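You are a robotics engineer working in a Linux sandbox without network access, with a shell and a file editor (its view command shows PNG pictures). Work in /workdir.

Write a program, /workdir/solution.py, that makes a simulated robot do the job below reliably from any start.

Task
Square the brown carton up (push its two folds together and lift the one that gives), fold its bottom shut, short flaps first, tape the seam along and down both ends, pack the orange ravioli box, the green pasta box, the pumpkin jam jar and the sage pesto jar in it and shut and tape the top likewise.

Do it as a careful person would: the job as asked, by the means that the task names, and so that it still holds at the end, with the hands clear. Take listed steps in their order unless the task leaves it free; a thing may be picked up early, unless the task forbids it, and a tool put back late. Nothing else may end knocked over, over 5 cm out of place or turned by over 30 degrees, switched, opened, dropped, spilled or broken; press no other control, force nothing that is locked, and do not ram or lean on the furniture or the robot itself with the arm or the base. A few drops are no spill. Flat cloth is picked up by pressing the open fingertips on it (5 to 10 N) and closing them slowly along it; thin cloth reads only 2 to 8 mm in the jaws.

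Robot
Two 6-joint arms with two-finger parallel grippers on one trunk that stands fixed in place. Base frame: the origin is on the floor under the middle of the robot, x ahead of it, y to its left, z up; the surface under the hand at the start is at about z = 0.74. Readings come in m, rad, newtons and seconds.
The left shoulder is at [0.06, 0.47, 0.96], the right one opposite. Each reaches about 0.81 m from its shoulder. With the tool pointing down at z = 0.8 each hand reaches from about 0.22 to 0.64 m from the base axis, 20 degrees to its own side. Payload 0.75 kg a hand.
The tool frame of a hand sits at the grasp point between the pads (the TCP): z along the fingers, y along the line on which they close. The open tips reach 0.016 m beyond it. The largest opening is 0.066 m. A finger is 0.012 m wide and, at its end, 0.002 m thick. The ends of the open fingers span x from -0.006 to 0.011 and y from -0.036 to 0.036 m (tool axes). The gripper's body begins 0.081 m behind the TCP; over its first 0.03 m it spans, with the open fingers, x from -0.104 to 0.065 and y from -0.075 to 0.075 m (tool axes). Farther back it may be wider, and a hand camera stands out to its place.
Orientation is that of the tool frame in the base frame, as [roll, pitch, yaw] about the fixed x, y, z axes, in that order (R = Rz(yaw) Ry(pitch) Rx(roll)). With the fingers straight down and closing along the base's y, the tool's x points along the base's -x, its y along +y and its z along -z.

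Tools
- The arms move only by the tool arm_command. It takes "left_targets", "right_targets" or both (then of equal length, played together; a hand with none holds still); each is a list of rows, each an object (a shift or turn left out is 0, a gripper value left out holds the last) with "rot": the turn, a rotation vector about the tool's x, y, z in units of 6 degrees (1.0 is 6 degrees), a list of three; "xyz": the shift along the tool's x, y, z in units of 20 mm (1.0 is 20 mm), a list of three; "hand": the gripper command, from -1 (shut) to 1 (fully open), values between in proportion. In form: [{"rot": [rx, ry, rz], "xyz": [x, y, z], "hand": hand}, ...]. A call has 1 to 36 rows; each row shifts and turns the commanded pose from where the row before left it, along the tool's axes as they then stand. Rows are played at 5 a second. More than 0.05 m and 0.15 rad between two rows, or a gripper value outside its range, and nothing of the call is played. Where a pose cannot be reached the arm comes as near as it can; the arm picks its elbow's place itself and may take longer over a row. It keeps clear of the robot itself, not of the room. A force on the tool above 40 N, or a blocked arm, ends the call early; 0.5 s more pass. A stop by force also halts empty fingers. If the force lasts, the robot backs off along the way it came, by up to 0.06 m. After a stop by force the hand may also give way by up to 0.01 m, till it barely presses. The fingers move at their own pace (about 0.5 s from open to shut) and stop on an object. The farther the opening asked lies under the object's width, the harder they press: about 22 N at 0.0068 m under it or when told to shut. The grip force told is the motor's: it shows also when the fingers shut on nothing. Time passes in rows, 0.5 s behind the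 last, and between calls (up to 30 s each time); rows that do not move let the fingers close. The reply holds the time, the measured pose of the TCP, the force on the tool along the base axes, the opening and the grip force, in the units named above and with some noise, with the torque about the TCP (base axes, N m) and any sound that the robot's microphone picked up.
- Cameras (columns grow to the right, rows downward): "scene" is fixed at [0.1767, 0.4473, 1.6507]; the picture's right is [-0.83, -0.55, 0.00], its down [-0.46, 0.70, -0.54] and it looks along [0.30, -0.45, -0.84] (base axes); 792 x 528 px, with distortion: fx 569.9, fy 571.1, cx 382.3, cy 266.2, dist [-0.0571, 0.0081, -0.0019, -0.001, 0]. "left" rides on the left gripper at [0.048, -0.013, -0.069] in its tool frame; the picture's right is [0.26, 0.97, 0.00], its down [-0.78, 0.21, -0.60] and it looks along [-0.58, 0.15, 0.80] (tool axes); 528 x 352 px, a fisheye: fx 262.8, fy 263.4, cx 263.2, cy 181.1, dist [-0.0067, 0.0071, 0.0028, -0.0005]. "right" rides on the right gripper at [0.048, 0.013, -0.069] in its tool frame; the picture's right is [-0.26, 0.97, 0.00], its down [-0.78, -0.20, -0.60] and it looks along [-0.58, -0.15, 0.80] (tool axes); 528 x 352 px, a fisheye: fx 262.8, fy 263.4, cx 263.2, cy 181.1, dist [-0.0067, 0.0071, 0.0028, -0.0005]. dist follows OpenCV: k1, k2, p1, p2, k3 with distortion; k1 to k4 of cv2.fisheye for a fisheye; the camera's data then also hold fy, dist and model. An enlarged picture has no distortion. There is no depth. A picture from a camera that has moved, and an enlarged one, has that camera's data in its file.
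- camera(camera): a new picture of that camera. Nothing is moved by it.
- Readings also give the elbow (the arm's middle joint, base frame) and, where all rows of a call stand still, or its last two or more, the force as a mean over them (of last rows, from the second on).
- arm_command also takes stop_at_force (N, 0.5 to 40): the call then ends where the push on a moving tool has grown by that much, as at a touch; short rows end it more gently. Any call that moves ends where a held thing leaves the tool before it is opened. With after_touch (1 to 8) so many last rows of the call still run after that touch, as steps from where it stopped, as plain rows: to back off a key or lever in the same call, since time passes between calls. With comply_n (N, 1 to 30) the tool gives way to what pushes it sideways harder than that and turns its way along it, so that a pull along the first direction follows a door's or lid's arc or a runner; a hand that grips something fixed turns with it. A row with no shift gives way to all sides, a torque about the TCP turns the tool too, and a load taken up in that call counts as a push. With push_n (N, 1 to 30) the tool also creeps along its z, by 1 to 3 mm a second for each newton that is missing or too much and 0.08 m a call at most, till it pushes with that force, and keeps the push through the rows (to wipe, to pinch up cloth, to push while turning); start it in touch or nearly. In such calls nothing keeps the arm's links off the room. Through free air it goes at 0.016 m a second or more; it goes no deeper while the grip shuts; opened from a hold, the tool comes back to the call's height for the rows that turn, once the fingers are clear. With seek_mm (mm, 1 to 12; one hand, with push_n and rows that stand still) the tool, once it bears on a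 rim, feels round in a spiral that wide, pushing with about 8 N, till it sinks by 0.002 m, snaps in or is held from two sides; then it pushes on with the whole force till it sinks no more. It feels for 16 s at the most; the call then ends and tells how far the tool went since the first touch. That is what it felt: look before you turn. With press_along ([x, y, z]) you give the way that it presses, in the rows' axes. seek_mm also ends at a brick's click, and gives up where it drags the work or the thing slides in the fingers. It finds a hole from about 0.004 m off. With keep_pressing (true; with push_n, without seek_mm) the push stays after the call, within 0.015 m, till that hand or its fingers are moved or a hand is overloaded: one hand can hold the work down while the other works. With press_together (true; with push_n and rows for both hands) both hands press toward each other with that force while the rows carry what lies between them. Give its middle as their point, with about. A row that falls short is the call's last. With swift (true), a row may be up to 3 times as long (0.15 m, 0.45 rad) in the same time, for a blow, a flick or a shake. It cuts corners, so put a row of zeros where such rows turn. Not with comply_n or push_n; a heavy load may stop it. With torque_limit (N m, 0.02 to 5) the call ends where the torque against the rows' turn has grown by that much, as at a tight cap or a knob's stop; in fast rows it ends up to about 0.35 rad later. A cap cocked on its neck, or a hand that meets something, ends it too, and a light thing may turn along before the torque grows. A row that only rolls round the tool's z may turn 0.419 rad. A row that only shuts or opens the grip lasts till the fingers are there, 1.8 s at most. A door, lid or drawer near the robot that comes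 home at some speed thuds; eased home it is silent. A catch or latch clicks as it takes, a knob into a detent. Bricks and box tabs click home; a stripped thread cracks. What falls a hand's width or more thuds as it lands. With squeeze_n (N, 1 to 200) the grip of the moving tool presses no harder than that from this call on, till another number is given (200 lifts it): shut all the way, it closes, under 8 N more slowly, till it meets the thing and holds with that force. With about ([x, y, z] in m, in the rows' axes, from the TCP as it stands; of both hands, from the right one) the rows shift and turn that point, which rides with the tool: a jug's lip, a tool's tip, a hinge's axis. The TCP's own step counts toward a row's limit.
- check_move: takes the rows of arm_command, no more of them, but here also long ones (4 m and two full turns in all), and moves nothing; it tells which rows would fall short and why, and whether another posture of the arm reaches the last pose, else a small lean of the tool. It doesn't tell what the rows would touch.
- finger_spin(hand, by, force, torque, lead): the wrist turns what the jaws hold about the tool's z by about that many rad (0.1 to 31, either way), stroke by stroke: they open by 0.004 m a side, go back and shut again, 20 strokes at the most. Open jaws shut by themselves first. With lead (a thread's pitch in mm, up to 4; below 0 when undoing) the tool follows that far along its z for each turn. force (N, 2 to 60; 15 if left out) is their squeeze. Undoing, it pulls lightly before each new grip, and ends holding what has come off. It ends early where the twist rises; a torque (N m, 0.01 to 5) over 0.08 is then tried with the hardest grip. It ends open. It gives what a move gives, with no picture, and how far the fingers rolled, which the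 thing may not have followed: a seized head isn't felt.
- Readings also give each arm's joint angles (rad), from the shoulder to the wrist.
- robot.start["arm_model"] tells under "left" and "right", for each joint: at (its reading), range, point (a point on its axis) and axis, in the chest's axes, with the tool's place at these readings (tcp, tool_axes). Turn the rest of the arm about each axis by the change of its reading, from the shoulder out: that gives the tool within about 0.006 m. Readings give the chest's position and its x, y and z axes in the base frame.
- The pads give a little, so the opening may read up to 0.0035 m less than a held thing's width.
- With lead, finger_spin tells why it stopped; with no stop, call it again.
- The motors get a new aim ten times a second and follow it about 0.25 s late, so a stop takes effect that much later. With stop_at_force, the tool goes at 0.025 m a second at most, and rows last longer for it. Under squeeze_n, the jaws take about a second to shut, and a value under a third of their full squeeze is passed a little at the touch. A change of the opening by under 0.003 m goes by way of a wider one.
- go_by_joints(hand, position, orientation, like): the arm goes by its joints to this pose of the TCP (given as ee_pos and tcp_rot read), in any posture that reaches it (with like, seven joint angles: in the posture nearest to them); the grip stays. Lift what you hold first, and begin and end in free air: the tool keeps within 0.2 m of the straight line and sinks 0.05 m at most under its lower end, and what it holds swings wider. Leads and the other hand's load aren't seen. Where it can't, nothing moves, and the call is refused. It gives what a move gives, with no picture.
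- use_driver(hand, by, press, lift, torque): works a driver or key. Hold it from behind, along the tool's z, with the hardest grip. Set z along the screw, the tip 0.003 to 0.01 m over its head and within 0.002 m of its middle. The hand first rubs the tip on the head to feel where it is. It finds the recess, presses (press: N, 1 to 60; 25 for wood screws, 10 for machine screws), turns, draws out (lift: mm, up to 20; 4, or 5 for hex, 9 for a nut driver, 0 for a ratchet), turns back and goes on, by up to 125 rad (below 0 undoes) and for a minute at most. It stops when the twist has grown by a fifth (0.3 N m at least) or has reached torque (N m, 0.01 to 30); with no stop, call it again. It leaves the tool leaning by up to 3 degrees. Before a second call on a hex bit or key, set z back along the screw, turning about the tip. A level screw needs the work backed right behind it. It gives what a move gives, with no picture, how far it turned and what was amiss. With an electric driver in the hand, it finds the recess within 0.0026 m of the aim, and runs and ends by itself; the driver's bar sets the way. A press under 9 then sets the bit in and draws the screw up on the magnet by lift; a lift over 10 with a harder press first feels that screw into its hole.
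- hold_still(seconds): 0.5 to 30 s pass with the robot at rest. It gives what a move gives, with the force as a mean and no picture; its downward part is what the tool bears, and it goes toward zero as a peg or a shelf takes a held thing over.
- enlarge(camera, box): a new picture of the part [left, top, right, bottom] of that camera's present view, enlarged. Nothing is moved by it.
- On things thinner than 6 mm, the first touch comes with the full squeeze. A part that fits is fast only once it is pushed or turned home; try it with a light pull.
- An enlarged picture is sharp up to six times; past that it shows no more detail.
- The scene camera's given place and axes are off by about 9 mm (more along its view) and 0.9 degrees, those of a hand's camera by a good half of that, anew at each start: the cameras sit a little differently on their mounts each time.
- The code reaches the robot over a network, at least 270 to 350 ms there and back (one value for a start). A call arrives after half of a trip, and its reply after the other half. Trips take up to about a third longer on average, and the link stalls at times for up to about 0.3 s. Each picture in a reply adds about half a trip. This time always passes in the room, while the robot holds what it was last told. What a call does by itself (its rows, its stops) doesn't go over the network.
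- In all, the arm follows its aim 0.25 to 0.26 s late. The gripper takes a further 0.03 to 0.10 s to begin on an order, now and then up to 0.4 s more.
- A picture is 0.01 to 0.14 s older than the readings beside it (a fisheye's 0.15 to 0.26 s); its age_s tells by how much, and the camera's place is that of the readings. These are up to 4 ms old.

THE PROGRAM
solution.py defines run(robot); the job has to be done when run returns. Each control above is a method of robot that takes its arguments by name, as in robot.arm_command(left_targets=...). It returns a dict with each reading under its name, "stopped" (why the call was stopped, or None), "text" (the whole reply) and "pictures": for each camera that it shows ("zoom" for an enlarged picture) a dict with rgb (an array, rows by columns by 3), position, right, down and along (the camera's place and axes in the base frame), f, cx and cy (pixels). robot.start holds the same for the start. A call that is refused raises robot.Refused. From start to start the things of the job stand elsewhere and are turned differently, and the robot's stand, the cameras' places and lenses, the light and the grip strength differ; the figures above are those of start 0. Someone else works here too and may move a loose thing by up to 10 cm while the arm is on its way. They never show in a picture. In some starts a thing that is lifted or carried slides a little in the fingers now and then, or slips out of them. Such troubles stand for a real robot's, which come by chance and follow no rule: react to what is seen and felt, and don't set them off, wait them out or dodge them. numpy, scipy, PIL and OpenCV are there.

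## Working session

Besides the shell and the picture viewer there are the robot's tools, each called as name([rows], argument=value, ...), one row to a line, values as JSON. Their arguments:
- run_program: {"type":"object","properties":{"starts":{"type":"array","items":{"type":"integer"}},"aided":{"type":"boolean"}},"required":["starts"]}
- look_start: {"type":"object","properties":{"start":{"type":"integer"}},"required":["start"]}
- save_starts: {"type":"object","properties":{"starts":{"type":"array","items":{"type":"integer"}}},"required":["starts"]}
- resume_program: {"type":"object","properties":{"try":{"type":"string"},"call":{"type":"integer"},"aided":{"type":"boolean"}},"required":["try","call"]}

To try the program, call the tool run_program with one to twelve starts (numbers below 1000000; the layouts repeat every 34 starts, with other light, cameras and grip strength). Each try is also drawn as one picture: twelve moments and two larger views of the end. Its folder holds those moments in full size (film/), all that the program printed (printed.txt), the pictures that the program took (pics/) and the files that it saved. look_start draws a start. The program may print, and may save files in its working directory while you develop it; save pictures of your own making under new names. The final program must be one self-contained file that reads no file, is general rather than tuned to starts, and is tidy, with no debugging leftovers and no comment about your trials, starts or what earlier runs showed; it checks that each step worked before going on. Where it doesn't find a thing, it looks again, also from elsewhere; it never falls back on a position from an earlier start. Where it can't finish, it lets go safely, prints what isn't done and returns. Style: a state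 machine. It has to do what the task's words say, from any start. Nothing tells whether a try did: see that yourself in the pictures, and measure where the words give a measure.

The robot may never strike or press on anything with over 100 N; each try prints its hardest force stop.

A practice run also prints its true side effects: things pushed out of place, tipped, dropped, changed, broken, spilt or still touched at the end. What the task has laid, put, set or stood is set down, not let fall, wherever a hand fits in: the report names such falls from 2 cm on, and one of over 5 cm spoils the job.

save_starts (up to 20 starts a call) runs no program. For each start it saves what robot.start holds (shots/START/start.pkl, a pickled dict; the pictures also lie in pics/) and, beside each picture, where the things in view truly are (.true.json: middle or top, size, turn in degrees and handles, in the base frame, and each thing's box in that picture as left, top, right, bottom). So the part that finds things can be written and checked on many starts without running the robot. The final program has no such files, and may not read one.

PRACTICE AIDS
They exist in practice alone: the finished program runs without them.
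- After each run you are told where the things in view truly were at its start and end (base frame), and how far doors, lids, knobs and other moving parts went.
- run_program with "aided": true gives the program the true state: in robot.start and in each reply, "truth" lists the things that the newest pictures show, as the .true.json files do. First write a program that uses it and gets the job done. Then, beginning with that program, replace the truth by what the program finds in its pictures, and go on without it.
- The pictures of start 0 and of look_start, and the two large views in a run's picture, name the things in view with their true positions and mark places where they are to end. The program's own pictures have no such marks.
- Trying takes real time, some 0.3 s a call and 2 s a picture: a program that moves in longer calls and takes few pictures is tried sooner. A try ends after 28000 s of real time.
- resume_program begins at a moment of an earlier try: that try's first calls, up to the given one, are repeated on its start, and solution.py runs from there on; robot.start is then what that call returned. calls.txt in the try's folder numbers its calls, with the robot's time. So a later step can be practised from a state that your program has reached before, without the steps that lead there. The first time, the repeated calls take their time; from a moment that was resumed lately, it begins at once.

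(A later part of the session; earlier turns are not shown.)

run_program(starts=[35,40,44,45,49,51,53,55,60,71,77,90], aided=true)

```text
start 35: the program ran to its end; ended at 1861 s after 952 calls; force stops 2, the hardest at 40 N; side effects: pc board was pushed out of place; picture: runs/065_start35/film.png
truly, at the start (base frame, m): brown carton middle [0.341, -0.163, 0.742], turned -75.0 degrees; orange ravioli box middle [0.569, 0.083, 0.768], turned -94.0 degrees; brown carton inside top [0.297, -0.175, 0.818], turned -75.0 degrees; green pasta box middle [0.474, 0.09, 0.768], turned -94.0 degrees; pumpkin jam jar middle [0.373, 0.145, 0.772], turned -94.0 degrees; sage pesto jar middle [0.366, 0.049, 0.772], turned -94.0 degrees; brown carton left wall middle [0.331, -0.129, 0.748], turned to 2.0 degrees (shut 90.0, open 0.0); brown carton left top flap middle [0.413, -0.106, 0.748], turned to 0.0 degrees (shut 90.0, open 0.0); brown carton front top flap middle [0.426, -0.139, 0.742], turned to 0.0 degrees (shut 90.0, open 0.0); brown carton back wall middle [0.38, -0.307, 0.751], turned to 178.0 degrees (shut 90.0, open 0.0); brown carton left bottom flap middle [0.249, -0.151, 0.748], turned to 0.0 degrees (shut 90.0, open 0.0); brown carton front bottom flap middle [0.255, -0.186, 0.742], turned to 0.0 degrees (shut 90.0, open 0.0); brown carton back top flap middle [0.466, -0.284, 0.751], turned to 0.0 degrees (shut 90.0, open 0.0); brown carton back bottom flap middle [0.295, -0.331, 0.751], turned to 0.0 degrees (shut 90.0, open 0.0); gift board middle [0.464, 0.09, 0.744], turned -94.0 degrees; carton leaflet middle [0.676, -0.268, 0.873], turned -105.0 degrees
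truly, at the end (base frame, m): brown carton middle [0.43, -0.107, 0.792], turned -55.0 degrees; brown carton back top flap middle [0.337, -0.176, 0.843], turned to 89.8 degrees (shut 90.0, open 0.0); brown carton back wall middle [0.305, -0.198, 0.792], turned to 91.0 degrees (shut 90.0, open 0.0); brown carton right wall middle [0.432, -0.244, 0.792], turned to 89.0 degrees (shut 90.0, open 0.0); red tape gun middle [0.354, -0.613, 0.769], turned 8.0 degrees; brown carton front top flap middle [0.398, -0.129, 0.843], turned to 90.3 degrees (shut 90.0, open 0.0); brown carton left top flap middle [0.326, -0.092, 0.839], turned to 90.0 degrees (shut 90.0, open 0.0)
truly, parts that move: brown carton left wall turns from 90 (shut) to 0 (open) degrees: 2 at the start, 2 to 135 on the way, 89 at the end; brown carton left top flap turns from 90 (shut) to 0 (open) degrees: 0 at the start, -1.9 to 132.1 on the way, 90 at the end; brown carton front top flap turns from 90 (shut) to 0 (open) degrees: 0 at the start, -102.1 to 90.9 on the way, 90.3 at the end; brown carton back wall turns from 90 (shut) to 0 (open) degrees: 178 at the start, 45 to 178 on the way, 91 at the end; brown carton left bottom flap turns from 90 (shut) to 0 (open) degrees: 0 at the start, -0.1 to 133 on the way, 89.7 at the end; brown carton front bottom flap turns from 90 (shut) to 0 (open) degrees: 0 at the start, -2.5 to 90.3 on the way, 90 at the end; brown carton back top flap turns from 90 (shut) to 0 (open) degrees: 0 at the start, -2.6 to 90.3 on the way, 89.8 at the end; brown carton back bottom flap turns from 90 (shut) to 0 (open) degrees: 0 at the start, -9 to 90.7 on the way, 90 at the end
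solution.py:568: RuntimeWarning: invalid value encountered in arccos
  grazing = np.degrees(np.arccos(radius / norm(level(eye - middle))))
solution.py:738: RuntimeWarning: invalid value encountered in divide
  spots, along = pixels @ [1, 1j], steps @ [1, 1j] / lengths
solution.py:715: RuntimeWarning: invalid value encountered in cast
  x, y = np.moveaxis(np.rint(pixels).astype(int), -1, 0)
solution.py:723: RuntimeWarning: invalid value encountered in cast
  cv2.fillPoly(mask, [np.rint(((rim + 0.5) / shrink - 0.5) * 8).astype(np.int32)], 1, shift=3)
solution.py:2189: RuntimeWarning: invalid value encountered in cast
  def mm(p): return (np.array(p)*1000).round().astype(int)

start 40: the program ran to its end; ended at 1938 s after 1048 calls; force stops 2, the hardest at 40 N; side effects: none; picture: runs/065_start40/film.png
truly, at the start (base frame, m): brown carton middle [0.398, -0.121, 0.742], turned -104.0 degrees; orange ravioli box middle [0.371, 0.139, 0.768], turned 132.0 degrees; brown carton inside top [0.354, -0.111, 0.818], turned -104.0 degrees; green pasta box middle [0.442, 0.202, 0.768], turned 132.0 degrees; pumpkin jam jar middle [0.552, 0.237, 0.772], turned 132.0 degrees; sage pesto jar middle [0.488, 0.308, 0.772], turned 132.0 degrees; brown carton left bottom flap middle [0.323, -0.067, 0.748], turned to 0.0 degrees (shut 90.0, open 0.0); brown carton front bottom flap middle [0.311, -0.1, 0.742], turned to 0.0 degrees (shut 90.0, open 0.0); brown carton left wall middle [0.406, -0.087, 0.748], turned to 2.0 degrees (shut 90.0, open 0.0); gift board middle [0.449, 0.209, 0.744], turned 132.0 degrees; brown carton back bottom flap middle [0.276, -0.246, 0.751], turned to 0.0 degrees (shut 90.0, open 0.0); brown carton left top flap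 middle [0.489, -0.107, 0.748], turned to 0.0 degrees (shut 90.0, open 0.0); brown carton back wall middle [0.362, -0.267, 0.751], turned to 178.0 degrees (shut 90.0, open 0.0); brown carton front top flap middle [0.484, -0.142, 0.742], turned to 0.0 degrees (shut 90.0, open 0.0); brown carton back top flap middle [0.449, -0.288, 0.751], turned to 0.0 degrees (shut 90.0, open 0.0)
truly, at the end (base frame, m): brown carton middle [0.339, -0.148, 0.802], turned -20.0 degrees; orange ravioli box middle [0.251, -0.197, 0.772], turned 78.0 degrees; green pasta box middle [0.386, -0.24, 0.772], turned 70.0 degrees; pumpkin jam jar middle [0.329, -0.188, 0.772], turned 173.0 degrees; sage pesto jar middle [0.312, -0.254, 0.769], turned 175.0 degrees; brown carton back top flap middle [0.284, -0.298, 0.881], turned to -1.2 degrees (shut 90.0, open 0.0); brown carton right top flap middle [0.382, -0.247, 0.851], turned to 79.0 degrees (shut 90.0, open 0.0); brown carton back wall middle [0.286, -0.292, 0.792], turned to 89.5 degrees (shut 90.0, open 0.0); brown carton left top flap middle [0.241, -0.198, 0.851], turned to 79.3 degrees (shut 90.0, open 0.0); brown carton front top flap middle [0.344, -0.134, 0.886], turned to -31.8 degrees (shut 90.0, open 0.0); brown carton right wall middle [0.418, -0.257, 0.797], turned to 90.5 degrees (shut 90.0, open 0.0); brown carton left wall middle [0.207, -0.182, 0.797], turned to 90.5 degrees (shut 90.0, open 0.0); brown carton back bottom flap middle [0.3, -0.253, 0.744], turned to 89.2 degrees (shut 90.0, open 0.0); red tape gun middle [0.462, -0.524, 0.769], turned 30.0 degrees; brown carton right bottom flap middle [0.383, -0.241, 0.75], turned to 89.6 degrees (shut 90.0, open 0.0); brown carton left bottom flap middle [0.244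, -0.193, 0.75], turned to 89.6 degrees (shut 90.0, open 0.0)
truly, parts that move: brown carton left bottom flap turns from 90 (shut) to 0 (open) degrees: 0 at the start, 0 to 130.2 on the way, 89.6 at the end; brown carton front bottom flap turns from 90 (shut) to 0 (open) degrees: 0 at the start, -2.1 to 90.4 on the way, 86.3 at the end; brown carton left wall turns from 90 (shut) to 0 (open) degrees: 2 at the start, 2 to 135 on the way, 90.5 at the end; brown carton back bottom flap turns from 90 (shut) to 0 (open) degrees: 0 at the start, -6.6 to 90.5 on the way, 89.2 at the end; brown carton left top flap turns from 90 (shut) to 0 (open) degrees: 0 at the start, 0 to 132.1 on the way, 79.3 at the end; brown carton back wall turns from 90 (shut) to 0 (open) degrees: 178 at the start, 45 to 178 on the way, 89.5 at the end; brown carton front top flap turns from 90 (shut) to 0 (open) degrees: 0 at the start, -109.1 to 4.5 on the way, -31.8 at the end; brown carton back top flap turns from 90 (shut) to 0 (open) degrees: 0 at the start, -8.4 to 2.8 on the way, -1.2 at the end

start 44: the program ran to its end; ended at 2015 s after 1108 calls; force stops 0; side effects: none; picture: runs/065_start44/film.png
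truly, at the start (base frame, m): brown carton middle [0.323, -0.17, 0.742], turned -104.0 degrees; orange ravioli box middle [0.345, 0.051, 0.768], turned 154.0 degrees; brown carton inside top [0.279, -0.159, 0.818], turned -104.0 degrees; green pasta box middle [0.387, 0.136, 0.768], turned 154.0 degrees; pumpkin jam jar middle [0.476, 0.21, 0.772], turned 154.0 degrees; sage pesto jar middle [0.39, 0.252, 0.772], turned 154.0 degrees; gift board middle [0.391, 0.145, 0.744], turned 154.0 degrees; brown carton left top flap middle [0.413, -0.157, 0.748], turned to 0.0 degrees (shut 90.0, open 0.0); brown carton front top flap middle [0.409, -0.192, 0.742], turned to 0.0 degrees (shut 90.0, open 0.0); brown carton left wall middle [0.331, -0.136, 0.748], turned to 2.0 degrees (shut 90.0, open 0.0); brown carton back top flap middle [0.373, -0.337, 0.751], turned to 0.0 degrees (shut 90.0, open 0.0); brown carton back wall middle [0.286, -0.316, 0.751], turned to 178.0 degrees (shut 90.0, open 0.0); brown carton left bottom flap middle [0.249, -0.116, 0.748], turned to 0.0 degrees (shut 90.0, open 0.0); brown carton front bottom flap middle [0.236, -0.149, 0.742], turned to 0.0 degrees (shut 90.0, open 0.0); brown carton right top flap middle [0.36, -0.37, 0.744], turned to -0.0 degrees (shut 90.0, open 0.0); brown carton right wall middle [0.278, -0.35, 0.744], turned to 2.0 degrees (shut 90.0, open 0.0)
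truly, at the end (base frame, m): brown carton middle [0.407, -0.097, 0.792], turned -48.0 degrees; brown carton back top flap middle [0.32, -0.173, 0.844], turned to 89.1 degrees (shut 90.0, open 0.0); brown carton right top flap middle [0.399, -0.202, 0.839], turned to 90.0 degrees (shut 90.0, open 0.0); brown carton back wall middle [0.291, -0.198, 0.792], turned to 89.1 degrees (shut 90.0, open 0.0); red tape gun middle [0.429, -0.555, 0.769], turned -5.0 degrees; brown carton right wall middle [0.424, -0.231, 0.792], turned to 90.9 degrees (shut 90.0, open 0.0); brown carton front top flap middle [0.379, -0.123, 0.843], turned to 90.3 degrees (shut 90.0, open 0.0); brown carton left top flap middle [0.3, -0.093, 0.839], turned to 90.0 degrees (shut 90.0, open 0.0); gift board middle [0.391, 0.145, 0.744], turned 154.0 degrees
truly, parts that move: brown carton left top flap turns from 90 (shut) to 0 (open) degrees: 0 at the start, 0 to 132.1 on the way, 90 at the end; brown carton front top flap turns from 90 (shut) to 0 (open) degrees: 0 at the start, -122.7 to 90.8 on the way, 90.3 at the end; brown carton left wall turns from 90 (shut) to 0 (open) degrees: 2 at the start, 2 to 135 on the way, 90.9 at the end; brown carton back top flap turns from 90 (shut) to 0 (open) degrees: 0 at the start, -3 to 90.3 on the way, 89.1 at the end; brown carton back wall turns from 90 (shut) to 0 (open) degrees: 178 at the start, 45 to 178 on the way, 89.1 at the end; brown carton left bottom flap turns from 90 (shut) to 0 (open) degrees: 0 at the start, 0 to 126.1 on the way, 89.7 at the end; brown carton front bottom flap turns from 90 (shut) to 0 (open) degrees: 0 at the start, -2.1 to 90.3 on the way, 90 at the end; brown carton right top flap turns from 90 (shut) to 0 (open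) degrees: -0 at the start, -0 to 132.2 on the way, 90 at the end

start 45: the program ran to its end; ended at 1788 s after 1000 calls; force stops 0; side effects: none; picture: runs/065_start45/film.png
truly, at the start (base frame, m): brown carton middle [0.425, -0.16, 0.742], turned -90.0 degrees; orange ravioli box middle [0.43, 0.151, 0.768], turned 95.0 degrees; brown carton inside top [0.38, -0.16, 0.818], turned -90.0 degrees; green pasta box middle [0.525, 0.159, 0.768], turned 95.0 degrees; pumpkin jam jar middle [0.634, 0.121, 0.772], turned 95.0 degrees; sage pesto jar middle [0.625, 0.216, 0.772], turned 95.0 degrees; brown carton left bottom flap middle [0.34, -0.125, 0.748], turned to 0.0 degrees (shut 90.0, open 0.0); brown carton front bottom flap middle [0.336, -0.16, 0.742], turned to 0.0 degrees (shut 90.0, open 0.0); brown carton left wall middle [0.425, -0.125, 0.748], turned to 2.0 degrees (shut 90.0, open 0.0); brown carton back bottom flap middle [0.336, -0.31, 0.751], turned to 0.0 degrees (shut 90.0, open 0.0); brown carton back wall middle [0.425, -0.31, 0.751], turned to 178.0 degrees (shut 90.0, open 0.0); brown carton left top flap middle [0.51, -0.125, 0.748], turned to 0.0 degrees (shut 90.0, open 0.0); brown carton front top flap middle [0.514, -0.16, 0.742], turned to 0.0 degrees (shut 90.0, open 0.0); brown carton back top flap middle [0.514, -0.31, 0.751], turned to 0.0 degrees (shut 90.0, open 0.0)
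truly, at the end (base frame, m): brown carton middle [0.43, -0.088, 0.792], turned -48.0 degrees; red tape gun middle [0.337, -0.475, 0.786], turned -3.0 degrees; brown carton back top flap middle [0.34, -0.161, 0.843], turned to 89.7 degrees (shut 90.0, open 0.0); brown carton back wall middle [0.312, -0.187, 0.792], turned to 87.9 degrees (shut 90.0, open 0.0); brown carton front top flap middle [0.401, -0.114, 0.843], turned to 90.3 degrees (shut 90.0, open 0.0); brown carton left top flap middle [0.32, -0.084, 0.839], turned to 90.0 degrees (shut 90.0, open 0.0)
truly, parts that move: brown carton left bottom flap turns from 90 (shut) to 0 (open) degrees: 0 at the start, 0 to 137.2 on the way, 89.7 at the end; brown carton front bottom flap turns from 90 (shut) to 0 (open) degrees: 0 at the start, -2.5 to 90.5 on the way, 90 at the end; brown carton left wall turns from 90 (shut) to 0 (open) degrees: 2 at the start, 2 to 135 on the way, 92.1 at the end; brown carton back bottom flap turns from 90 (shut) to 0 (open) degrees: 0 at the start, -7.1 to 90.8 on the way, 90 at the end; brown carton back wall turns from 90 (shut) to 0 (open) degrees: 178 at the start, 45 to 178 on the way, 87.9 at the end; brown carton left top flap turns from 90 (shut) to 0 (open) degrees: 0 at the start, 0 to 132.1 on the way, 90 at the end; brown carton front top flap turns from 90 (shut) to 0 (open) degrees: 0 at the start, -108.7 to 90.6 on the way, 90.3 at the end; brown carton back top flap turns from 90 (shut) to 0 (open) degrees: 0 at the start, -2.2 to 90.3 on the way, 89.7 at the end

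start 49: the program ran to its end; ended at 1843 s after 1016 calls; force stops 0; side effects: none; picture: runs/065_start49/film.png
truly, at the start (base frame, m): brown carton middle [0.458, -0.022, 0.742], turned -71.0 degrees; orange ravioli box middle [0.433, 0.393, 0.768], turned -17.0 degrees; brown carton inside top [0.416, -0.037, 0.818], turned -71.0 degrees; green pasta box middle [0.406, 0.302, 0.768], turned -17.0 degrees; pumpkin jam jar middle [0.329, 0.216, 0.772], turned -17.0 degrees; sage pesto jar middle [0.421, 0.188, 0.772], turned -17.0 degrees; brown carton left bottom flap middle [0.366, -0.016, 0.748], turned to 0.0 degrees (shut 90.0, open 0.0); brown carton front bottom flap middle [0.374, -0.051, 0.742], turned to 0.0 degrees (shut 90.0, open 0.0); brown carton left wall middle [0.447, 0.011, 0.748], turned to 2.0 degrees (shut 90.0, open 0.0); brown carton back bottom flap middle [0.423, -0.193, 0.751], turned to 0.0 degrees (shut 90.0, open 0.0); brown carton back wall middle [0.507, -0.164, 0.751], turned to 178.0 degrees (shut 90.0, open 0.0); brown carton left top flap middle [0.527, 0.039, 0.748], turned to 0.0 degrees (shut 90.0, open 0.0); brown carton front top flap middle [0.542, 0.007, 0.742], turned to 0.0 degrees (shut 90.0, open 0.0); gift board middle [0.403, 0.293, 0.744], turned -17.0 degrees; brown carton back top flap middle [0.591, -0.135, 0.751], turned to 0.0 degrees (shut 90.0, open 0.0); red tape gun middle [0.447, -0.393, 0.769], turned 1.0 degrees
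truly, at the end (base frame, m): brown carton middle [0.423, -0.152, 0.792], turned -53.0 degrees; brown carton back top flap middle [0.331, -0.222, 0.843], turned to 89.6 degrees (shut 90.0, open 0.0); brown carton back wall middle [0.301, -0.246, 0.792], turned to 90.1 degrees (shut 90.0, open 0.0); brown carton front top flap middle [0.393, -0.176, 0.843], turned to 90.3 degrees (shut 90.0, open 0.0); red tape gun middle [0.452, -0.383, 0.769], turned 2.0 degrees; brown carton left top flap middle [0.317, -0.141, 0.839], turned to 90.0 degrees (shut 90.0, open 0.0); gift board middle [0.403, 0.293, 0.744], turned -17.0 degrees; brown carton left wall middle [0.294, -0.11, 0.792], turned to 89.9 degrees (shut 90.0, open 0.0)
truly, parts that move: brown carton left bottom flap turns from 90 (shut) to 0 (open) degrees: 0 at the start, 0 to 126.4 on the way, 89.7 at the end; brown carton front bottom flap turns from 90 (shut) to 0 (open) degrees: 0 at the start, -2 to 90.4 on the way, 90 at the end; brown carton left wall turns from 90 (shut) to 0 (open) degrees: 2 at the start, 2 to 135 on the way, 89.9 at the end; brown carton back bottom flap turns from 90 (shut) to 0 (open) degrees: 0 at the start, -6.2 to 90.8 on the way, 90 at the end; brown carton back wall turns from 90 (shut) to 0 (open) degrees: 178 at the start, 45 to 178 on the way, 90.1 at the end; brown carton left top flap turns from 90 (shut) to 0 (open) degrees: 0 at the start, 0 to 132.1 on the way, 90 at the end; brown carton front top flap turns from 90 (shut) to 0 (open) degrees: 0 at the start, -119.4 to 90.8 on the way, 90.3 at the end; brown carton back top flap turns from 90 (shut) to 0 (open) degrees: 0 at the start, -1.3 to 90.3 on the way, 89.6 at the end

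start 51: the program ran to its end; ended at 1143 s after 594 calls; force stops 1, the hardest at 40 N; side effects: none; picture: runs/065_start51/film.png
truly, at the start (base frame, m): brown carton middle [0.475, -0.108, 0.742], turned -87.0 degrees; orange ravioli box middle [0.672, 0.171, 0.768], turned -104.0 degrees; brown carton inside top [0.43, -0.11, 0.818], turned -87.0 degrees; green pasta box middle [0.58, 0.194, 0.768], turned -104.0 degrees; pumpkin jam jar middle [0.49, 0.267, 0.772], turned -104.0 degrees; sage pesto jar middle [0.467, 0.173, 0.772], turned -104.0 degrees; brown carton front bottom flap middle [0.386, -0.112, 0.742], turned to 0.0 degrees (shut 90.0, open 0.0); brown carton left bottom flap middle [0.389, -0.077, 0.748], turned to 0.0 degrees (shut 90.0, open 0.0); brown carton back bottom flap middle [0.393, -0.262, 0.751], turned to 0.0 degrees (shut 90.0, open 0.0); brown carton left wall middle [0.473, -0.073, 0.748], turned to 2.0 degrees (shut 90.0, open 0.0); brown carton back wall middle [0.482, -0.258, 0.751], turned to 178.0 degrees (shut 90.0, open 0.0); brown carton right bottom flap middle [0.399, -0.297, 0.744], turned to -0.0 degrees (shut 90.0, open 0.0); brown carton left top flap middle [0.558, -0.069, 0.748], turned to 0.0 degrees (shut 90.0, open 0.0); brown carton front top flap middle [0.564, -0.104, 0.742], turned to 0.0 degrees (shut 90.0, open 0.0); brown carton back top flap middle [0.571, -0.254, 0.751], turned to 0.0 degrees (shut 90.0, open 0.0); brown carton right top flap middle [0.569, -0.289, 0.744], turned to -0.0 degrees (shut 90.0, open 0.0)
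truly, at the end (base frame, m): brown carton middle [0.479, -0.208, 0.792], turned -91.0 degrees; orange ravioli box middle [0.398, -0.007, 0.76], turned -60.0 degrees; green pasta box middle [0.575, 0.194, 0.768], turned -100.0 degrees; pumpkin jam jar middle [0.49, 0.267, 0.772], turned -104.0 degrees; sage pesto jar middle [0.465, 0.181, 0.772], turned -104.0 degrees; brown carton right top flap middle [0.401, -0.319, 0.878], turned to 0.4 degrees (shut 90.0, open 0.0); brown carton back top flap middle [0.326, -0.207, 0.882], turned to 1.1 degrees (shut 90.0, open 0.0); brown carton right wall middle [0.4, -0.32, 0.793], turned to 89.3 degrees (shut 90.0, open 0.0); red tape gun middle [0.421, -0.444, 0.769], turned -6.0 degrees; brown carton back wall middle [0.325, -0.207, 0.793], turned to 90.7 degrees (shut 90.0, open 0.0); brown carton right bottom flap middle [0.401, -0.281, 0.746], turned to 89.7 degrees (shut 90.0, open 0.0); brown carton front top flap middle [0.514, -0.209, 0.859], turned to -65.3 degrees (shut 90.0, open 0.0); brown carton left top flap middle [0.404, -0.096, 0.878], turned to -0.4 degrees (shut 90.0, open 0.0); brown carton front bottom flap middle [0.441, -0.208, 0.742], turned to 89.8 degrees (shut 90.0, open 0.0); brown carton left wall middle [0.404, -0.096, 0.793], turned to 89.3 degrees (shut 90.0, open 0.0); brown carton left bottom flap middle [0.403, -0.134, 0.746], turned to 89.7 degrees (shut 90.0, open 0.0)
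truly, parts that move: brown carton front bottom flap turns from 90 (shut) to 0 (open) degrees: 0 at the start, -2 to 90.4 on the way, 89.8 at the end; brown carton left bottom flap turns from 90 (shut) to 0 (open) degrees: 0 at the start, 0 to 134 on the way, 89.7 at the end; brown carton back bottom flap turns from 90 (shut) to 0 (open) degrees: 0 at the start, -6.2 to 90.8 on the way, 89.9 at the end; brown carton left wall turns from 90 (shut) to 0 (open) degrees: 2 at the start, 2 to 134.5 on the way, 89.3 at the end; brown carton back wall turns from 90 (shut) to 0 (open) degrees: 178 at the start, 45.5 to 178 on the way, 90.7 at the end; brown carton right bottom flap turns from 90 (shut) to 0 (open) degrees: -0 at the start, -0 to 134.8 on the way, 89.7 at the end; brown carton left top flap turns from 90 (shut) to 0 (open) degrees: 0 at the start, -0.7 to 0 on the way, -0.4 at the end; brown carton front top flap turns from 90 (shut) to 0 (open) degrees: 0 at the start, -111.7 to 5 on the way, -65.3 at the end

start 53: the program ran to its end; ended at 2097 s after 1170 calls; force stops 0; side effects: none; picture: runs/065_start53/film.png
truly, at the start (base frame, m): brown carton middle [0.443, -0.213, 0.742], turned -115.0 degrees; orange ravioli box middle [0.523, 0.003, 0.768], turned -165.0 degrees; brown carton inside top [0.402, -0.194, 0.818], turned -115.0 degrees; green pasta box middle [0.499, 0.095, 0.768], turned -165.0 degrees; pumpkin jam jar middle [0.518, 0.209, 0.772], turned -165.0 degrees; sage pesto jar middle [0.425, 0.184, 0.772], turned -165.0 degrees; brown carton left bottom flap middle [0.38, -0.146, 0.748], turned to 0.0 degrees (shut 90.0, open 0.0); brown carton front bottom flap middle [0.362, -0.176, 0.742], turned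 to 0.0 degrees (shut 90.0, open 0.0); brown carton left wall middle [0.457, -0.181, 0.748], turned to 2.0 degrees (shut 90.0, open 0.0); gift board middle [0.496, 0.105, 0.744], turned -165.0 degrees; brown carton back bottom flap middle [0.299, -0.312, 0.751], turned to 0.0 degrees (shut 90.0, open 0.0); brown carton back wall middle [0.379, -0.349, 0.751], turned to 178.0 degrees (shut 90.0, open 0.0); brown carton right bottom flap middle [0.287, -0.345, 0.744], turned to -0.0 degrees (shut 90.0, open 0.0); brown carton left top flap middle [0.534, -0.217, 0.748], turned to 0.0 degrees (shut 90.0, open 0.0); brown carton front top flap middle [0.523, -0.251, 0.742], turned to 0.0 degrees (shut 90.0, open 0.0); brown carton right wall middle [0.364, -0.381, 0.744], turned to 2.0 degrees (shut 90.0, open 0.0)
truly, at the end (base frame, m): brown carton middle [0.422, -0.111, 0.792], turned -45.0 degrees; brown carton back top flap middle [0.336, -0.189, 0.844], turned to 89.3 degrees (shut 90.0, open 0.0); brown carton right top flap middle [0.418, -0.214, 0.839], turned to 90.0 degrees (shut 90.0, open 0.0); brown carton back wall middle [0.309, -0.215, 0.792], turned to 88.1 degrees (shut 90.0, open 0.0); brown carton right wall middle [0.444, -0.243, 0.792], turned to 91.9 degrees (shut 90.0, open 0.0); red tape gun middle [0.423, -0.593, 0.769], turned 14.0 degrees; brown carton front top flap middle [0.395, -0.138, 0.843], turned to 90.3 degrees (shut 90.0, open 0.0); brown carton left top flap middle [0.313, -0.112, 0.839], turned to 90.0 degrees (shut 90.0, open 0.0); brown carton left wall middle [0.287, -0.084, 0.792], turned to 91.9 degrees (shut 90.0, open 0.0)
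truly, parts that move: brown carton left bottom flap turns from 90 (shut) to 0 (open) degrees: 0 at the start, 0 to 124.5 on the way, 89.7 at the end; brown carton front bottom flap turns from 90 (shut) to 0 (open) degrees: 0 at the start, -2.2 to 90.3 on the way, 90 at the end; brown carton left wall turns from 90 (shut) to 0 (open) degrees: 2 at the start, 2 to 135 on the way, 91.9 at the end; brown carton back bottom flap turns from 90 (shut) to 0 (open) degrees: 0 at the start, -21.5 to 90.6 on the way, 90 at the end; brown carton back wall turns from 90 (shut) to 0 (open) degrees: 178 at the start, 45 to 178 on the way, 88.1 at the end; brown carton right bottom flap turns from 90 (shut) to 0 (open) degrees: -0 at the start, -0 to 128.2 on the way, 89.7 at the end; brown carton left top flap turns from 90 (shut) to 0 (open) degrees: 0 at the start, 0 to 132.1 on the way, 90 at the end; brown carton front top flap turns from 90 (shut) to 0 (open) degrees: 0 at the start, -122.1 to 90.7 on the way, 90.3 at the end

start 55: the program ran to its end; ended at 3012 s after 2064 calls; force stops 2, the hardest at 60 N; side effects: pc carton back bottom is still touched; pc gun is still touched; picture: runs/065_start55/film.png
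truly, at the start (base frame, m): brown carton middle [0.375, -0.138, 0.742], turned -84.0 degrees; orange ravioli box middle [0.41, 0.086, 0.768], turned 166.0 degrees; brown carton inside top [0.331, -0.143, 0.818], turned -84.0 degrees; green pasta box middle [0.434, 0.178, 0.768], turned 166.0 degrees; pumpkin jam jar middle [0.507, 0.267, 0.772], turned 166.0 degrees; sage pesto jar middle [0.414, 0.291, 0.772], turned 166.0 degrees; brown carton left bottom flap middle [0.287, -0.113, 0.748], turned to 0.0 degrees (shut 90.0, open 0.0); brown carton left wall middle [0.371, -0.103, 0.748], turned to 2.0 degrees (shut 90.0, open 0.0); brown carton front bottom flap middle [0.287, -0.148, 0.742], turned to 0.0 degrees (shut 90.0, open 0.0); gift board middle [0.437, 0.187, 0.744], turned 166.0 degrees; brown carton left top flap middle [0.456, -0.094, 0.748], turned to 0.0 degrees (shut 90.0, open 0.0); brown carton front top flap middle [0.463, -0.129, 0.742], turned to 0.0 degrees (shut 90.0, open 0.0); brown carton back bottom flap middle [0.303, -0.297, 0.751], turned to 0.0 degrees (shut 90.0, open 0.0); brown carton back wall middle [0.392, -0.287, 0.751], turned to 178.0 degrees (shut 90.0, open 0.0); brown carton back top flap middle [0.48, -0.278, 0.751], turned to 0.0 degrees (shut 90.0, open 0.0); red tape gun middle [0.421, -0.463, 0.769], turned 14.0 degrees
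truly, at the end (base frame, m): brown carton middle [0.269, -0.23, 0.866], turned -52.0 degrees; orange ravioli box middle [0.41, 0.086, 0.768], turned 166.0 degrees; brown carton inside top [0.329, -0.182, 0.911], turned -52.0 degrees; green pasta box middle [0.434, 0.178, 0.768], turned 166.0 degrees; pumpkin jam jar middle [0.507, 0.267, 0.772], turned 166.0 degrees; sage pesto jar middle [0.414, 0.291, 0.772], turned 166.0 degrees; brown carton back bottom flap middle [0.356, -0.153, 0.917], turned to 90.3 degrees (shut 90.0, open 0.0); brown carton left bottom flap middle [0.283, -0.121, 0.913], turned to 90.0 degrees (shut 90.0, open 0.0); brown carton back wall middle [0.386, -0.129, 0.866], turned to 87.6 degrees (shut 90.0, open 0.0); red tape gun middle [0.154, 0.009, 0.997], turned -49.0 degrees; brown carton front bottom flap middle [0.299, -0.206, 0.917], turned to 89.8 degrees (shut 90.0, open 0.0); brown carton left wall middle [0.258, -0.092, 0.866], turned to 92.4 degrees (shut 90.0, open 0.0); brown carton back top flap middle [0.385, -0.13, 0.778], turned to 0.8 degrees (shut 90.0, open 0.0); brown carton right wall middle [0.397, -0.267, 0.866], turned to 92.4 degrees (shut 90.0, open 0.0); brown carton left top flap middle [0.258, -0.091, 0.781], turned to -0.9 degrees (shut 90.0, open 0.0); brown carton front top flap middle [0.27, -0.229, 0.778], turned to 1.0 degrees (shut 90.0, open 0.0)
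truly, parts that move: brown carton left bottom flap turns from 90 (shut) to 0 (open) degrees: 0 at the start, 0 to 135.1 on the way, 90 at the end; brown carton left wall turns from 90 (shut) to 0 (open) degrees: 2 at the start, 2 to 135 on the way, 92.4 at the end; brown carton front bottom flap turns from 90 (shut) to 0 (open) degrees: 0 at the start, -4.8 to 90.4 on the way, 89.8 at the end; brown carton left top flap turns from 90 (shut) to 0 (open) degrees: 0 at the start, -1.9 to 0 on the way, -0.9 at the end; brown carton front top flap turns from 90 (shut) to 0 (open) degrees: 0 at the start, -2.4 to 14 on the way, 1 at the end; brown carton back bottom flap turns from 90 (shut) to 0 (open) degrees: 0 at the start, -7.2 to 91.1 on the way, 90.3 at the end; brown carton back wall turns from 90 (shut) to 0 (open) degrees: 178 at the start, 45 to 178 on the way, 87.6 at the end; brown carton back top flap turns from 90 (shut) to 0 (open) degrees: 0 at the start, -6.8 to 15.7 on the way, 0.8 at the end

start 60: the program ran to its end; ended at 1735 s after 916 calls; force stops 0; side effects: none; picture: runs/065_start60/film.png
truly, at the start (base frame, m): brown carton middle [0.344, -0.139, 0.742], turned -83.0 degrees; orange ravioli box middle [0.562, 0.16, 0.768], turned -82.0 degrees; brown carton inside top [0.299, -0.145, 0.818], turned -83.0 degrees; green pasta box middle [0.468, 0.147, 0.768], turned -82.0 degrees; pumpkin jam jar middle [0.357, 0.18, 0.772], turned -82.0 degrees; sage pesto jar middle [0.37, 0.085, 0.772], turned -82.0 degrees; brown carton left wall middle [0.34, -0.104, 0.748], turned to 2.0 degrees (shut 90.0, open 0.0); brown carton left bottom flap middle [0.255, -0.114, 0.748], turned to 0.0 degrees (shut 90.0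, open 0.0); brown carton left top flap middle [0.424, -0.094, 0.748], turned to 0.0 degrees (shut 90.0, open 0.0); brown carton front bottom flap middle [0.256, -0.15, 0.742], turned to 0.0 degrees (shut 90.0, open 0.0); gift board middle [0.458, 0.145, 0.744], turned -82.0 degrees; brown carton front top flap middle [0.432, -0.129, 0.742], turned to 0.0 degrees (shut 90.0, open 0.0); brown carton back wall middle [0.361, -0.288, 0.751], turned to 178.0 degrees (shut 90.0, open 0.0); brown carton back bottom flap middle [0.273, -0.299, 0.751], turned to 0.0 degrees (shut 90.0, open 0.0); brown carton back top flap middle [0.45, -0.278, 0.751], turned to 0.0 degrees (shut 90.0, open 0.0); carton leaflet middle [0.729, -0.236, 0.873], turned -87.0 degrees
truly, at the end (base frame, m): brown carton middle [0.435, -0.092, 0.792], turned -49.0 degrees; brown carton back top flap middle [0.344, -0.164, 0.844], turned to 88.2 degrees (shut 90.0, open 0.0); brown carton back wall middle [0.316, -0.189, 0.792], turned to 87.8 degrees (shut 90.0, open 0.0); red tape gun middle [0.419, -0.565, 0.769], turned 29.0 degrees; brown carton front top flap middle [0.406, -0.117, 0.843], turned to 90.3 degrees (shut 90.0, open 0.0); brown carton left top flap middle [0.326, -0.086, 0.839], turned to 90.0 degrees (shut 90.0, open 0.0)
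truly, parts that move: brown carton left wall turns from 90 (shut) to 0 (open) degrees: 2 at the start, 2 to 135 on the way, 92.2 at the end; brown carton left bottom flap turns from 90 (shut) to 0 (open) degrees: 0 at the start, 0 to 132.3 on the way, 89.7 at the end; brown carton left top flap turns from 90 (shut) to 0 (open) degrees: 0 at the start, 0 to 132.1 on the way, 90 at the end; brown carton front bottom flap turns from 90 (shut) to 0 (open) degrees: 0 at the start, -2.1 to 90.4 on the way, 90 at the end; brown carton front top flap turns from 90 (shut) to 0 (open) degrees: 0 at the start, -109.4 to 90.6 on the way, 90.3 at the end; brown carton back wall turns from 90 (shut) to 0 (open) degrees: 178 at the start, 45 to 178 on the way, 87.8 at the end; brown carton back bottom flap turns from 90 (shut) to 0 (open) degrees: 0 at the start, -5.3 to 91 on the way, 90 at the end; brown carton back top flap turns from 90 (shut) to 0 (open) degrees: 0 at the start, -1.2 to 90.3 on the way, 88.2 at the end

start 71: the program ran to its end; ended at 2467 s after 1448 calls; force stops 3, the hardest at 46 N; side effects: none; picture: runs/065_start71/film.png
truly, at the start (base frame, m): brown carton middle [0.4, -0.055, 0.742], turned -106.0 degrees; orange ravioli box middle [0.375, 0.212, 0.768], turned 131.0 degrees; brown carton inside top [0.357, -0.043, 0.818], turned -106.0 degrees; green pasta box middle [0.446, 0.274, 0.768], turned 131.0 degrees; pumpkin jam jar middle [0.557, 0.307, 0.772], turned 131.0 degrees; sage pesto jar middle [0.494, 0.379, 0.772], turned 131.0 degrees; brown carton left bottom flap middle [0.328, 0.002, 0.748], turned to 0.0 degrees (shut 90.0, open 0.0); brown carton left wall middle [0.41, -0.021, 0.748], turned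 to 2.0 degrees (shut 90.0, open 0.0); brown carton front bottom flap middle [0.315, -0.031, 0.742], turned to 0.0 degrees (shut 90.0, open 0.0); brown carton back bottom flap middle [0.274, -0.175, 0.751], turned to 0.0 degrees (shut 90.0, open 0.0); brown carton back wall middle [0.359, -0.199, 0.751], turned to 178.0 degrees (shut 90.0, open 0.0); brown carton left top flap middle [0.492, -0.044, 0.748], turned to 0.0 degrees (shut 90.0, open 0.0); brown carton front top flap middle [0.486, -0.079, 0.742], turned to 0.0 degrees (shut 90.0, open 0.0); brown carton right bottom flap middle [0.268, -0.21, 0.744], turned to -0.0 degrees (shut 90.0, open 0.0); brown carton right wall middle [0.349, -0.233, 0.744], turned to 2.0 degrees (shut 90.0, open 0.0); brown carton back top flap middle [0.445, -0.223, 0.751], turned to 0.0 degrees (shut 90.0, open 0.0)
truly, at the end (base frame, m): brown carton middle [0.408, -0.106, 0.792], turned -47.0 degrees; brown carton back top flap middle [0.319, -0.18, 0.843], turned to 89.8 degrees (shut 90.0, open 0.0); brown carton right top flap middle [0.401, -0.209, 0.839], turned to 90.0 degrees (shut 90.0, open 0.0); brown carton back wall middle [0.291, -0.206, 0.792], turned to 87.7 degrees (shut 90.0, open 0.0); red tape gun middle [0.449, -0.449, 0.769], turned -17.0 degrees; brown carton right wall middle [0.425, -0.238, 0.792], turned to 92.3 degrees (shut 90.0, open 0.0); brown carton front top flap middle [0.38, -0.132, 0.843], turned to 90.3 degrees (shut 90.0, open 0.0); brown carton left top flap middle [0.298, -0.103, 0.839], turned to 90.0 degrees (shut 90.0, open 0.0); gift board middle [0.454, 0.281, 0.744], turned 131.0 degrees; brown carton left wall middle [0.273, -0.074, 0.792], turned to 92.3 degrees (shut 90.0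, open 0.0)
truly, parts that move: brown carton left bottom flap turns from 90 (shut) to 0 (open) degrees: 0 at the start, 0 to 132.8 on the way, 89.7 at the end; brown carton left wall turns from 90 (shut) to 0 (open) degrees: 2 at the start, 2 to 135 on the way, 92.3 at the end; brown carton front bottom flap turns from 90 (shut) to 0 (open) degrees: 0 at the start, -2.2 to 90.3 on the way, 90 at the end; brown carton back bottom flap turns from 90 (shut) to 0 (open) degrees: 0 at the start, -8 to 90.4 on the way, 90 at the end; brown carton back wall turns from 90 (shut) to 0 (open) degrees: 178 at the start, 45 to 178 on the way, 87.7 at the end; brown carton left top flap turns from 90 (shut) to 0 (open) degrees: 0 at the start, -1.7 to 131 on the way, 90 at the end; brown carton front top flap turns from 90 (shut) to 0 (open) degrees: 0 at the start, -109.5 to 90.6 on the way, 90.3 at the end; brown carton right bottom flap turns from 90 (shut) to 0 (open) degrees: -0 at the start, -0 to 120.6 on the way, 89.7 at the end

start 77: the program ran to its end; ended at 1976 s after 980 calls; force stops 1, the hardest at 40 N; side effects: none; picture: runs/065_start77/film.png
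truly, at the start (base frame, m): brown carton middle [0.432, -0.074, 0.742], turned -103.0 degrees; orange ravioli box middle [0.586, 0.259, 0.768], turned -73.0 degrees; brown carton inside top [0.389, -0.064, 0.818], turned -103.0 degrees; green pasta box middle [0.495, 0.231, 0.768], turned -73.0 degrees; pumpkin jam jar middle [0.38, 0.245, 0.772], turned -73.0 degrees; sage pesto jar middle [0.409, 0.154, 0.772], turned -73.0 degrees; brown carton back wall middle [0.399, -0.22, 0.751], turned to 178.0 degrees (shut 90.0, open 0.0); brown carton left wall middle [0.44, -0.04, 0.748], turned to 2.0 degrees (shut 90.0, open 0.0); brown carton front bottom flap middle [0.346, -0.054, 0.742], turned to 0.0 degrees (shut 90.0, open 0.0); brown carton back bottom flap middle [0.312, -0.2, 0.751], turned to 0.0 degrees (shut 90.0, open 0.0); brown carton left bottom flap middle [0.357, -0.021, 0.748], turned to 0.0 degrees (shut 90.0, open 0.0); brown carton front top flap middle [0.519, -0.094, 0.742], turned to 0.0 degrees (shut 90.0, open 0.0); brown carton back top flap middle [0.485, -0.24, 0.751], turned to 0.0 degrees (shut 90.0, open 0.0); brown carton left top flap middle [0.523, -0.059, 0.748], turned to 0.0 degrees (shut 90.0, open 0.0); gift board middle [0.485, 0.228, 0.744], turned -73.0 degrees; red tape gun middle [0.51, -0.399, 0.769], turned 6.0 degrees
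truly, at the end (base frame, m): brown carton middle [0.34, -0.142, 0.792], turned -28.0 degrees; orange ravioli box middle [0.244, -0.175, 0.767], turned -118.0 degrees; green pasta box middle [0.365, -0.239, 0.767], turned -119.0 degrees; pumpkin jam jar middle [0.317, -0.176, 0.767], turned -159.0 degrees; sage pesto jar middle [0.285, -0.248, 0.767], turned -41.0 degrees; brown carton back top flap middle [0.273, -0.281, 0.881], turned to -1.3 degrees (shut 90.0, open 0.0); brown carton right top flap middle [0.372, -0.247, 0.846], turned to 79.3 degrees (shut 90.0, open 0.0); brown carton back wall middle [0.273, -0.28, 0.792], turned to 92.3 degrees (shut 90.0, open 0.0); brown carton left top flap middle [0.242, -0.176, 0.842], turned to 85.6 degrees (shut 90.0, open 0.0); brown carton front top flap middle [0.338, -0.146, 0.881], turned to 6.4 degrees (shut 90.0, open 0.0); brown carton right wall middle [0.405, -0.264, 0.792], turned to 87.7 degrees (shut 90.0, open 0.0); brown carton back bottom flap middle [0.291, -0.247, 0.742], turned to 90.0 degrees (shut 90.0, open 0.0); brown carton right bottom flap middle [0.371, -0.247, 0.745], turned to 89.7 degrees (shut 90.0, open 0.0); brown carton left wall middle [0.208, -0.159, 0.792], turned to 87.7 degrees (shut 90.0, open 0.0); brown carton left bottom flap middle [0.242, -0.176, 0.745], turned to 89.7 degrees (shut 90.0, open 0.0); red tape gun middle [0.52, -0.402, 0.769], turned 0.0 degrees
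truly, parts that move: brown carton back wall turns from 90 (shut) to 0 (open) degrees: 178 at the start, 45 to 178 on the way, 92.3 at the end; brown carton left wall turns from 90 (shut) to 0 (open) degrees: 2 at the start, 2 to 135 on the way, 87.7 at the end; brown carton front bottom flap turns from 90 (shut) to 0 (open) degrees: 0 at the start, -2.4 to 90.3 on the way, 90 at the end; brown carton back bottom flap turns from 90 (shut) to 0 (open) degrees: 0 at the start, -9.4 to 90.4 on the way, 90 at the end; brown carton left bottom flap turns from 90 (shut) to 0 (open) degrees: 0 at the start, 0 to 120.1 on the way, 89.7 at the end; brown carton front top flap turns from 90 (shut) to 0 (open) degrees: 0 at the start, -112.3 to 37.1 on the way, 6.4 at the end; brown carton back top flap turns from 90 (shut) to 0 (open) degrees: 0 at the start, -8 to 3.2 on the way, -1.3 at the end; brown carton left top flap turns from 90 (shut) to 0 (open) degrees: 0 at the start, 0 to 130.4 on the way, 85.6 at the end

start 90: the program ran to its end; ended at 1712 s after 943 calls; force stops 2, the hardest at 42 N; side effects: none; picture: runs/065_start90/film.png
truly, at the start (base frame, m): brown carton middle [0.439, -0.157, 0.742], turned -95.0 degrees; orange ravioli box middle [0.393, 0.305, 0.768], turned -6.0 degrees; brown carton inside top [0.395, -0.153, 0.818], turned -95.0 degrees; green pasta box middle [0.383, 0.211, 0.768], turned -6.0 degrees; pumpkin jam jar middle [0.324, 0.112, 0.772], turned -6.0 degrees; sage pesto jar middle [0.419, 0.101, 0.772], turned -6.0 degrees; brown carton left bottom flap middle [0.358, -0.115, 0.748], turned to 0.0 degrees (shut 90.0, open 0.0); brown carton front bottom flap middle [0.351, -0.149, 0.742],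 turned to 0.0 degrees (shut 90.0, open 0.0); gift board middle [0.382, 0.201, 0.744], turned -6.0 degrees; brown carton left wall middle [0.442, -0.122, 0.748], turned to 2.0 degrees (shut 90.0, open 0.0); brown carton back bottom flap middle [0.337, -0.299, 0.751], turned to 0.0 degrees (shut 90.0, open 0.0); brown carton left top flap middle [0.527, -0.13, 0.748], turned to 0.0 degrees (shut 90.0, open 0.0); brown carton back wall middle [0.426, -0.307, 0.751], turned to 178.0 degrees (shut 90.0, open 0.0); brown carton front top flap middle [0.528, -0.165, 0.742], turned to 0.0 degrees (shut 90.0, open 0.0); brown carton right bottom flap middle [0.338, -0.334, 0.744], turned to -0.0 degrees (shut 90.0, open 0.0); brown carton right wall middle [0.423, -0.342, 0.744], turned to 2.0 degrees (shut 90.0, open 0.0)
truly, at the end (base frame, m): brown carton middle [0.4, -0.111, 0.792], turned -50.0 degrees; brown carton back top flap middle [0.31, -0.182, 0.844], turned to 89.2 degrees (shut 90.0, open 0.0); brown carton right top flap middle [0.388, -0.215, 0.839], turned to 90.0 degrees (shut 90.0, open 0.0); brown carton back wall middle [0.28, -0.207, 0.792], turned to 88.8 degrees (shut 90.0, open 0.0); brown carton right wall middle [0.412, -0.244, 0.792], turned to 91.2 degrees (shut 90.0, open 0.0); brown carton front top flap middle [0.371, -0.135, 0.843], turned to 90.3 degrees (shut 90.0, open 0.0); brown carton left top flap middle [0.292, -0.103, 0.839], turned to 90.0 degrees (shut 90.0, open 0.0); red tape gun middle [0.456, -0.576, 0.769], turned -6.0 degrees; gift board middle [0.382, 0.201, 0.744], turned -6.0 degrees; brown carton left wall middle [0.268, -0.073, 0.792], turned to 91.2 degrees (shut 90.0, open 0.0)
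truly, parts that move: brown carton left bottom flap turns from 90 (shut) to 0 (open) degrees: 0 at the start, 0 to 131.9 on the way, 89.7 at the end; brown carton front bottom flap turns from 90 (shut) to 0 (open) degrees: 0 at the start, -2 to 90.4 on the way, 90 at the end; brown carton left wall turns from 90 (shut) to 0 (open) degrees: 2 at the start, 2 to 135 on the way, 91.2 at the end; brown carton back bottom flap turns from 90 (shut) to 0 (open) degrees: 0 at the start, -9.7 to 91 on the way, 90 at the end; brown carton left top flap turns from 90 (shut) to 0 (open) degrees: 0 at the start, -0.5 to 132.1 on the way, 90 at the end; brown carton back wall turns from 90 (shut) to 0 (open) degrees: 178 at the start, 45 to 178 on the way, 88.8 at the end; brown carton front top flap turns from 90 (shut) to 0 (open) degrees: 0 at the start, -112.4 to 90.8 on the way, 90.3 at the end; brown carton right bottom flap turns from 90 (shut) to 0 (open) degrees: -0 at the start, -0 to 132 on the way, 89.7 at the end
```

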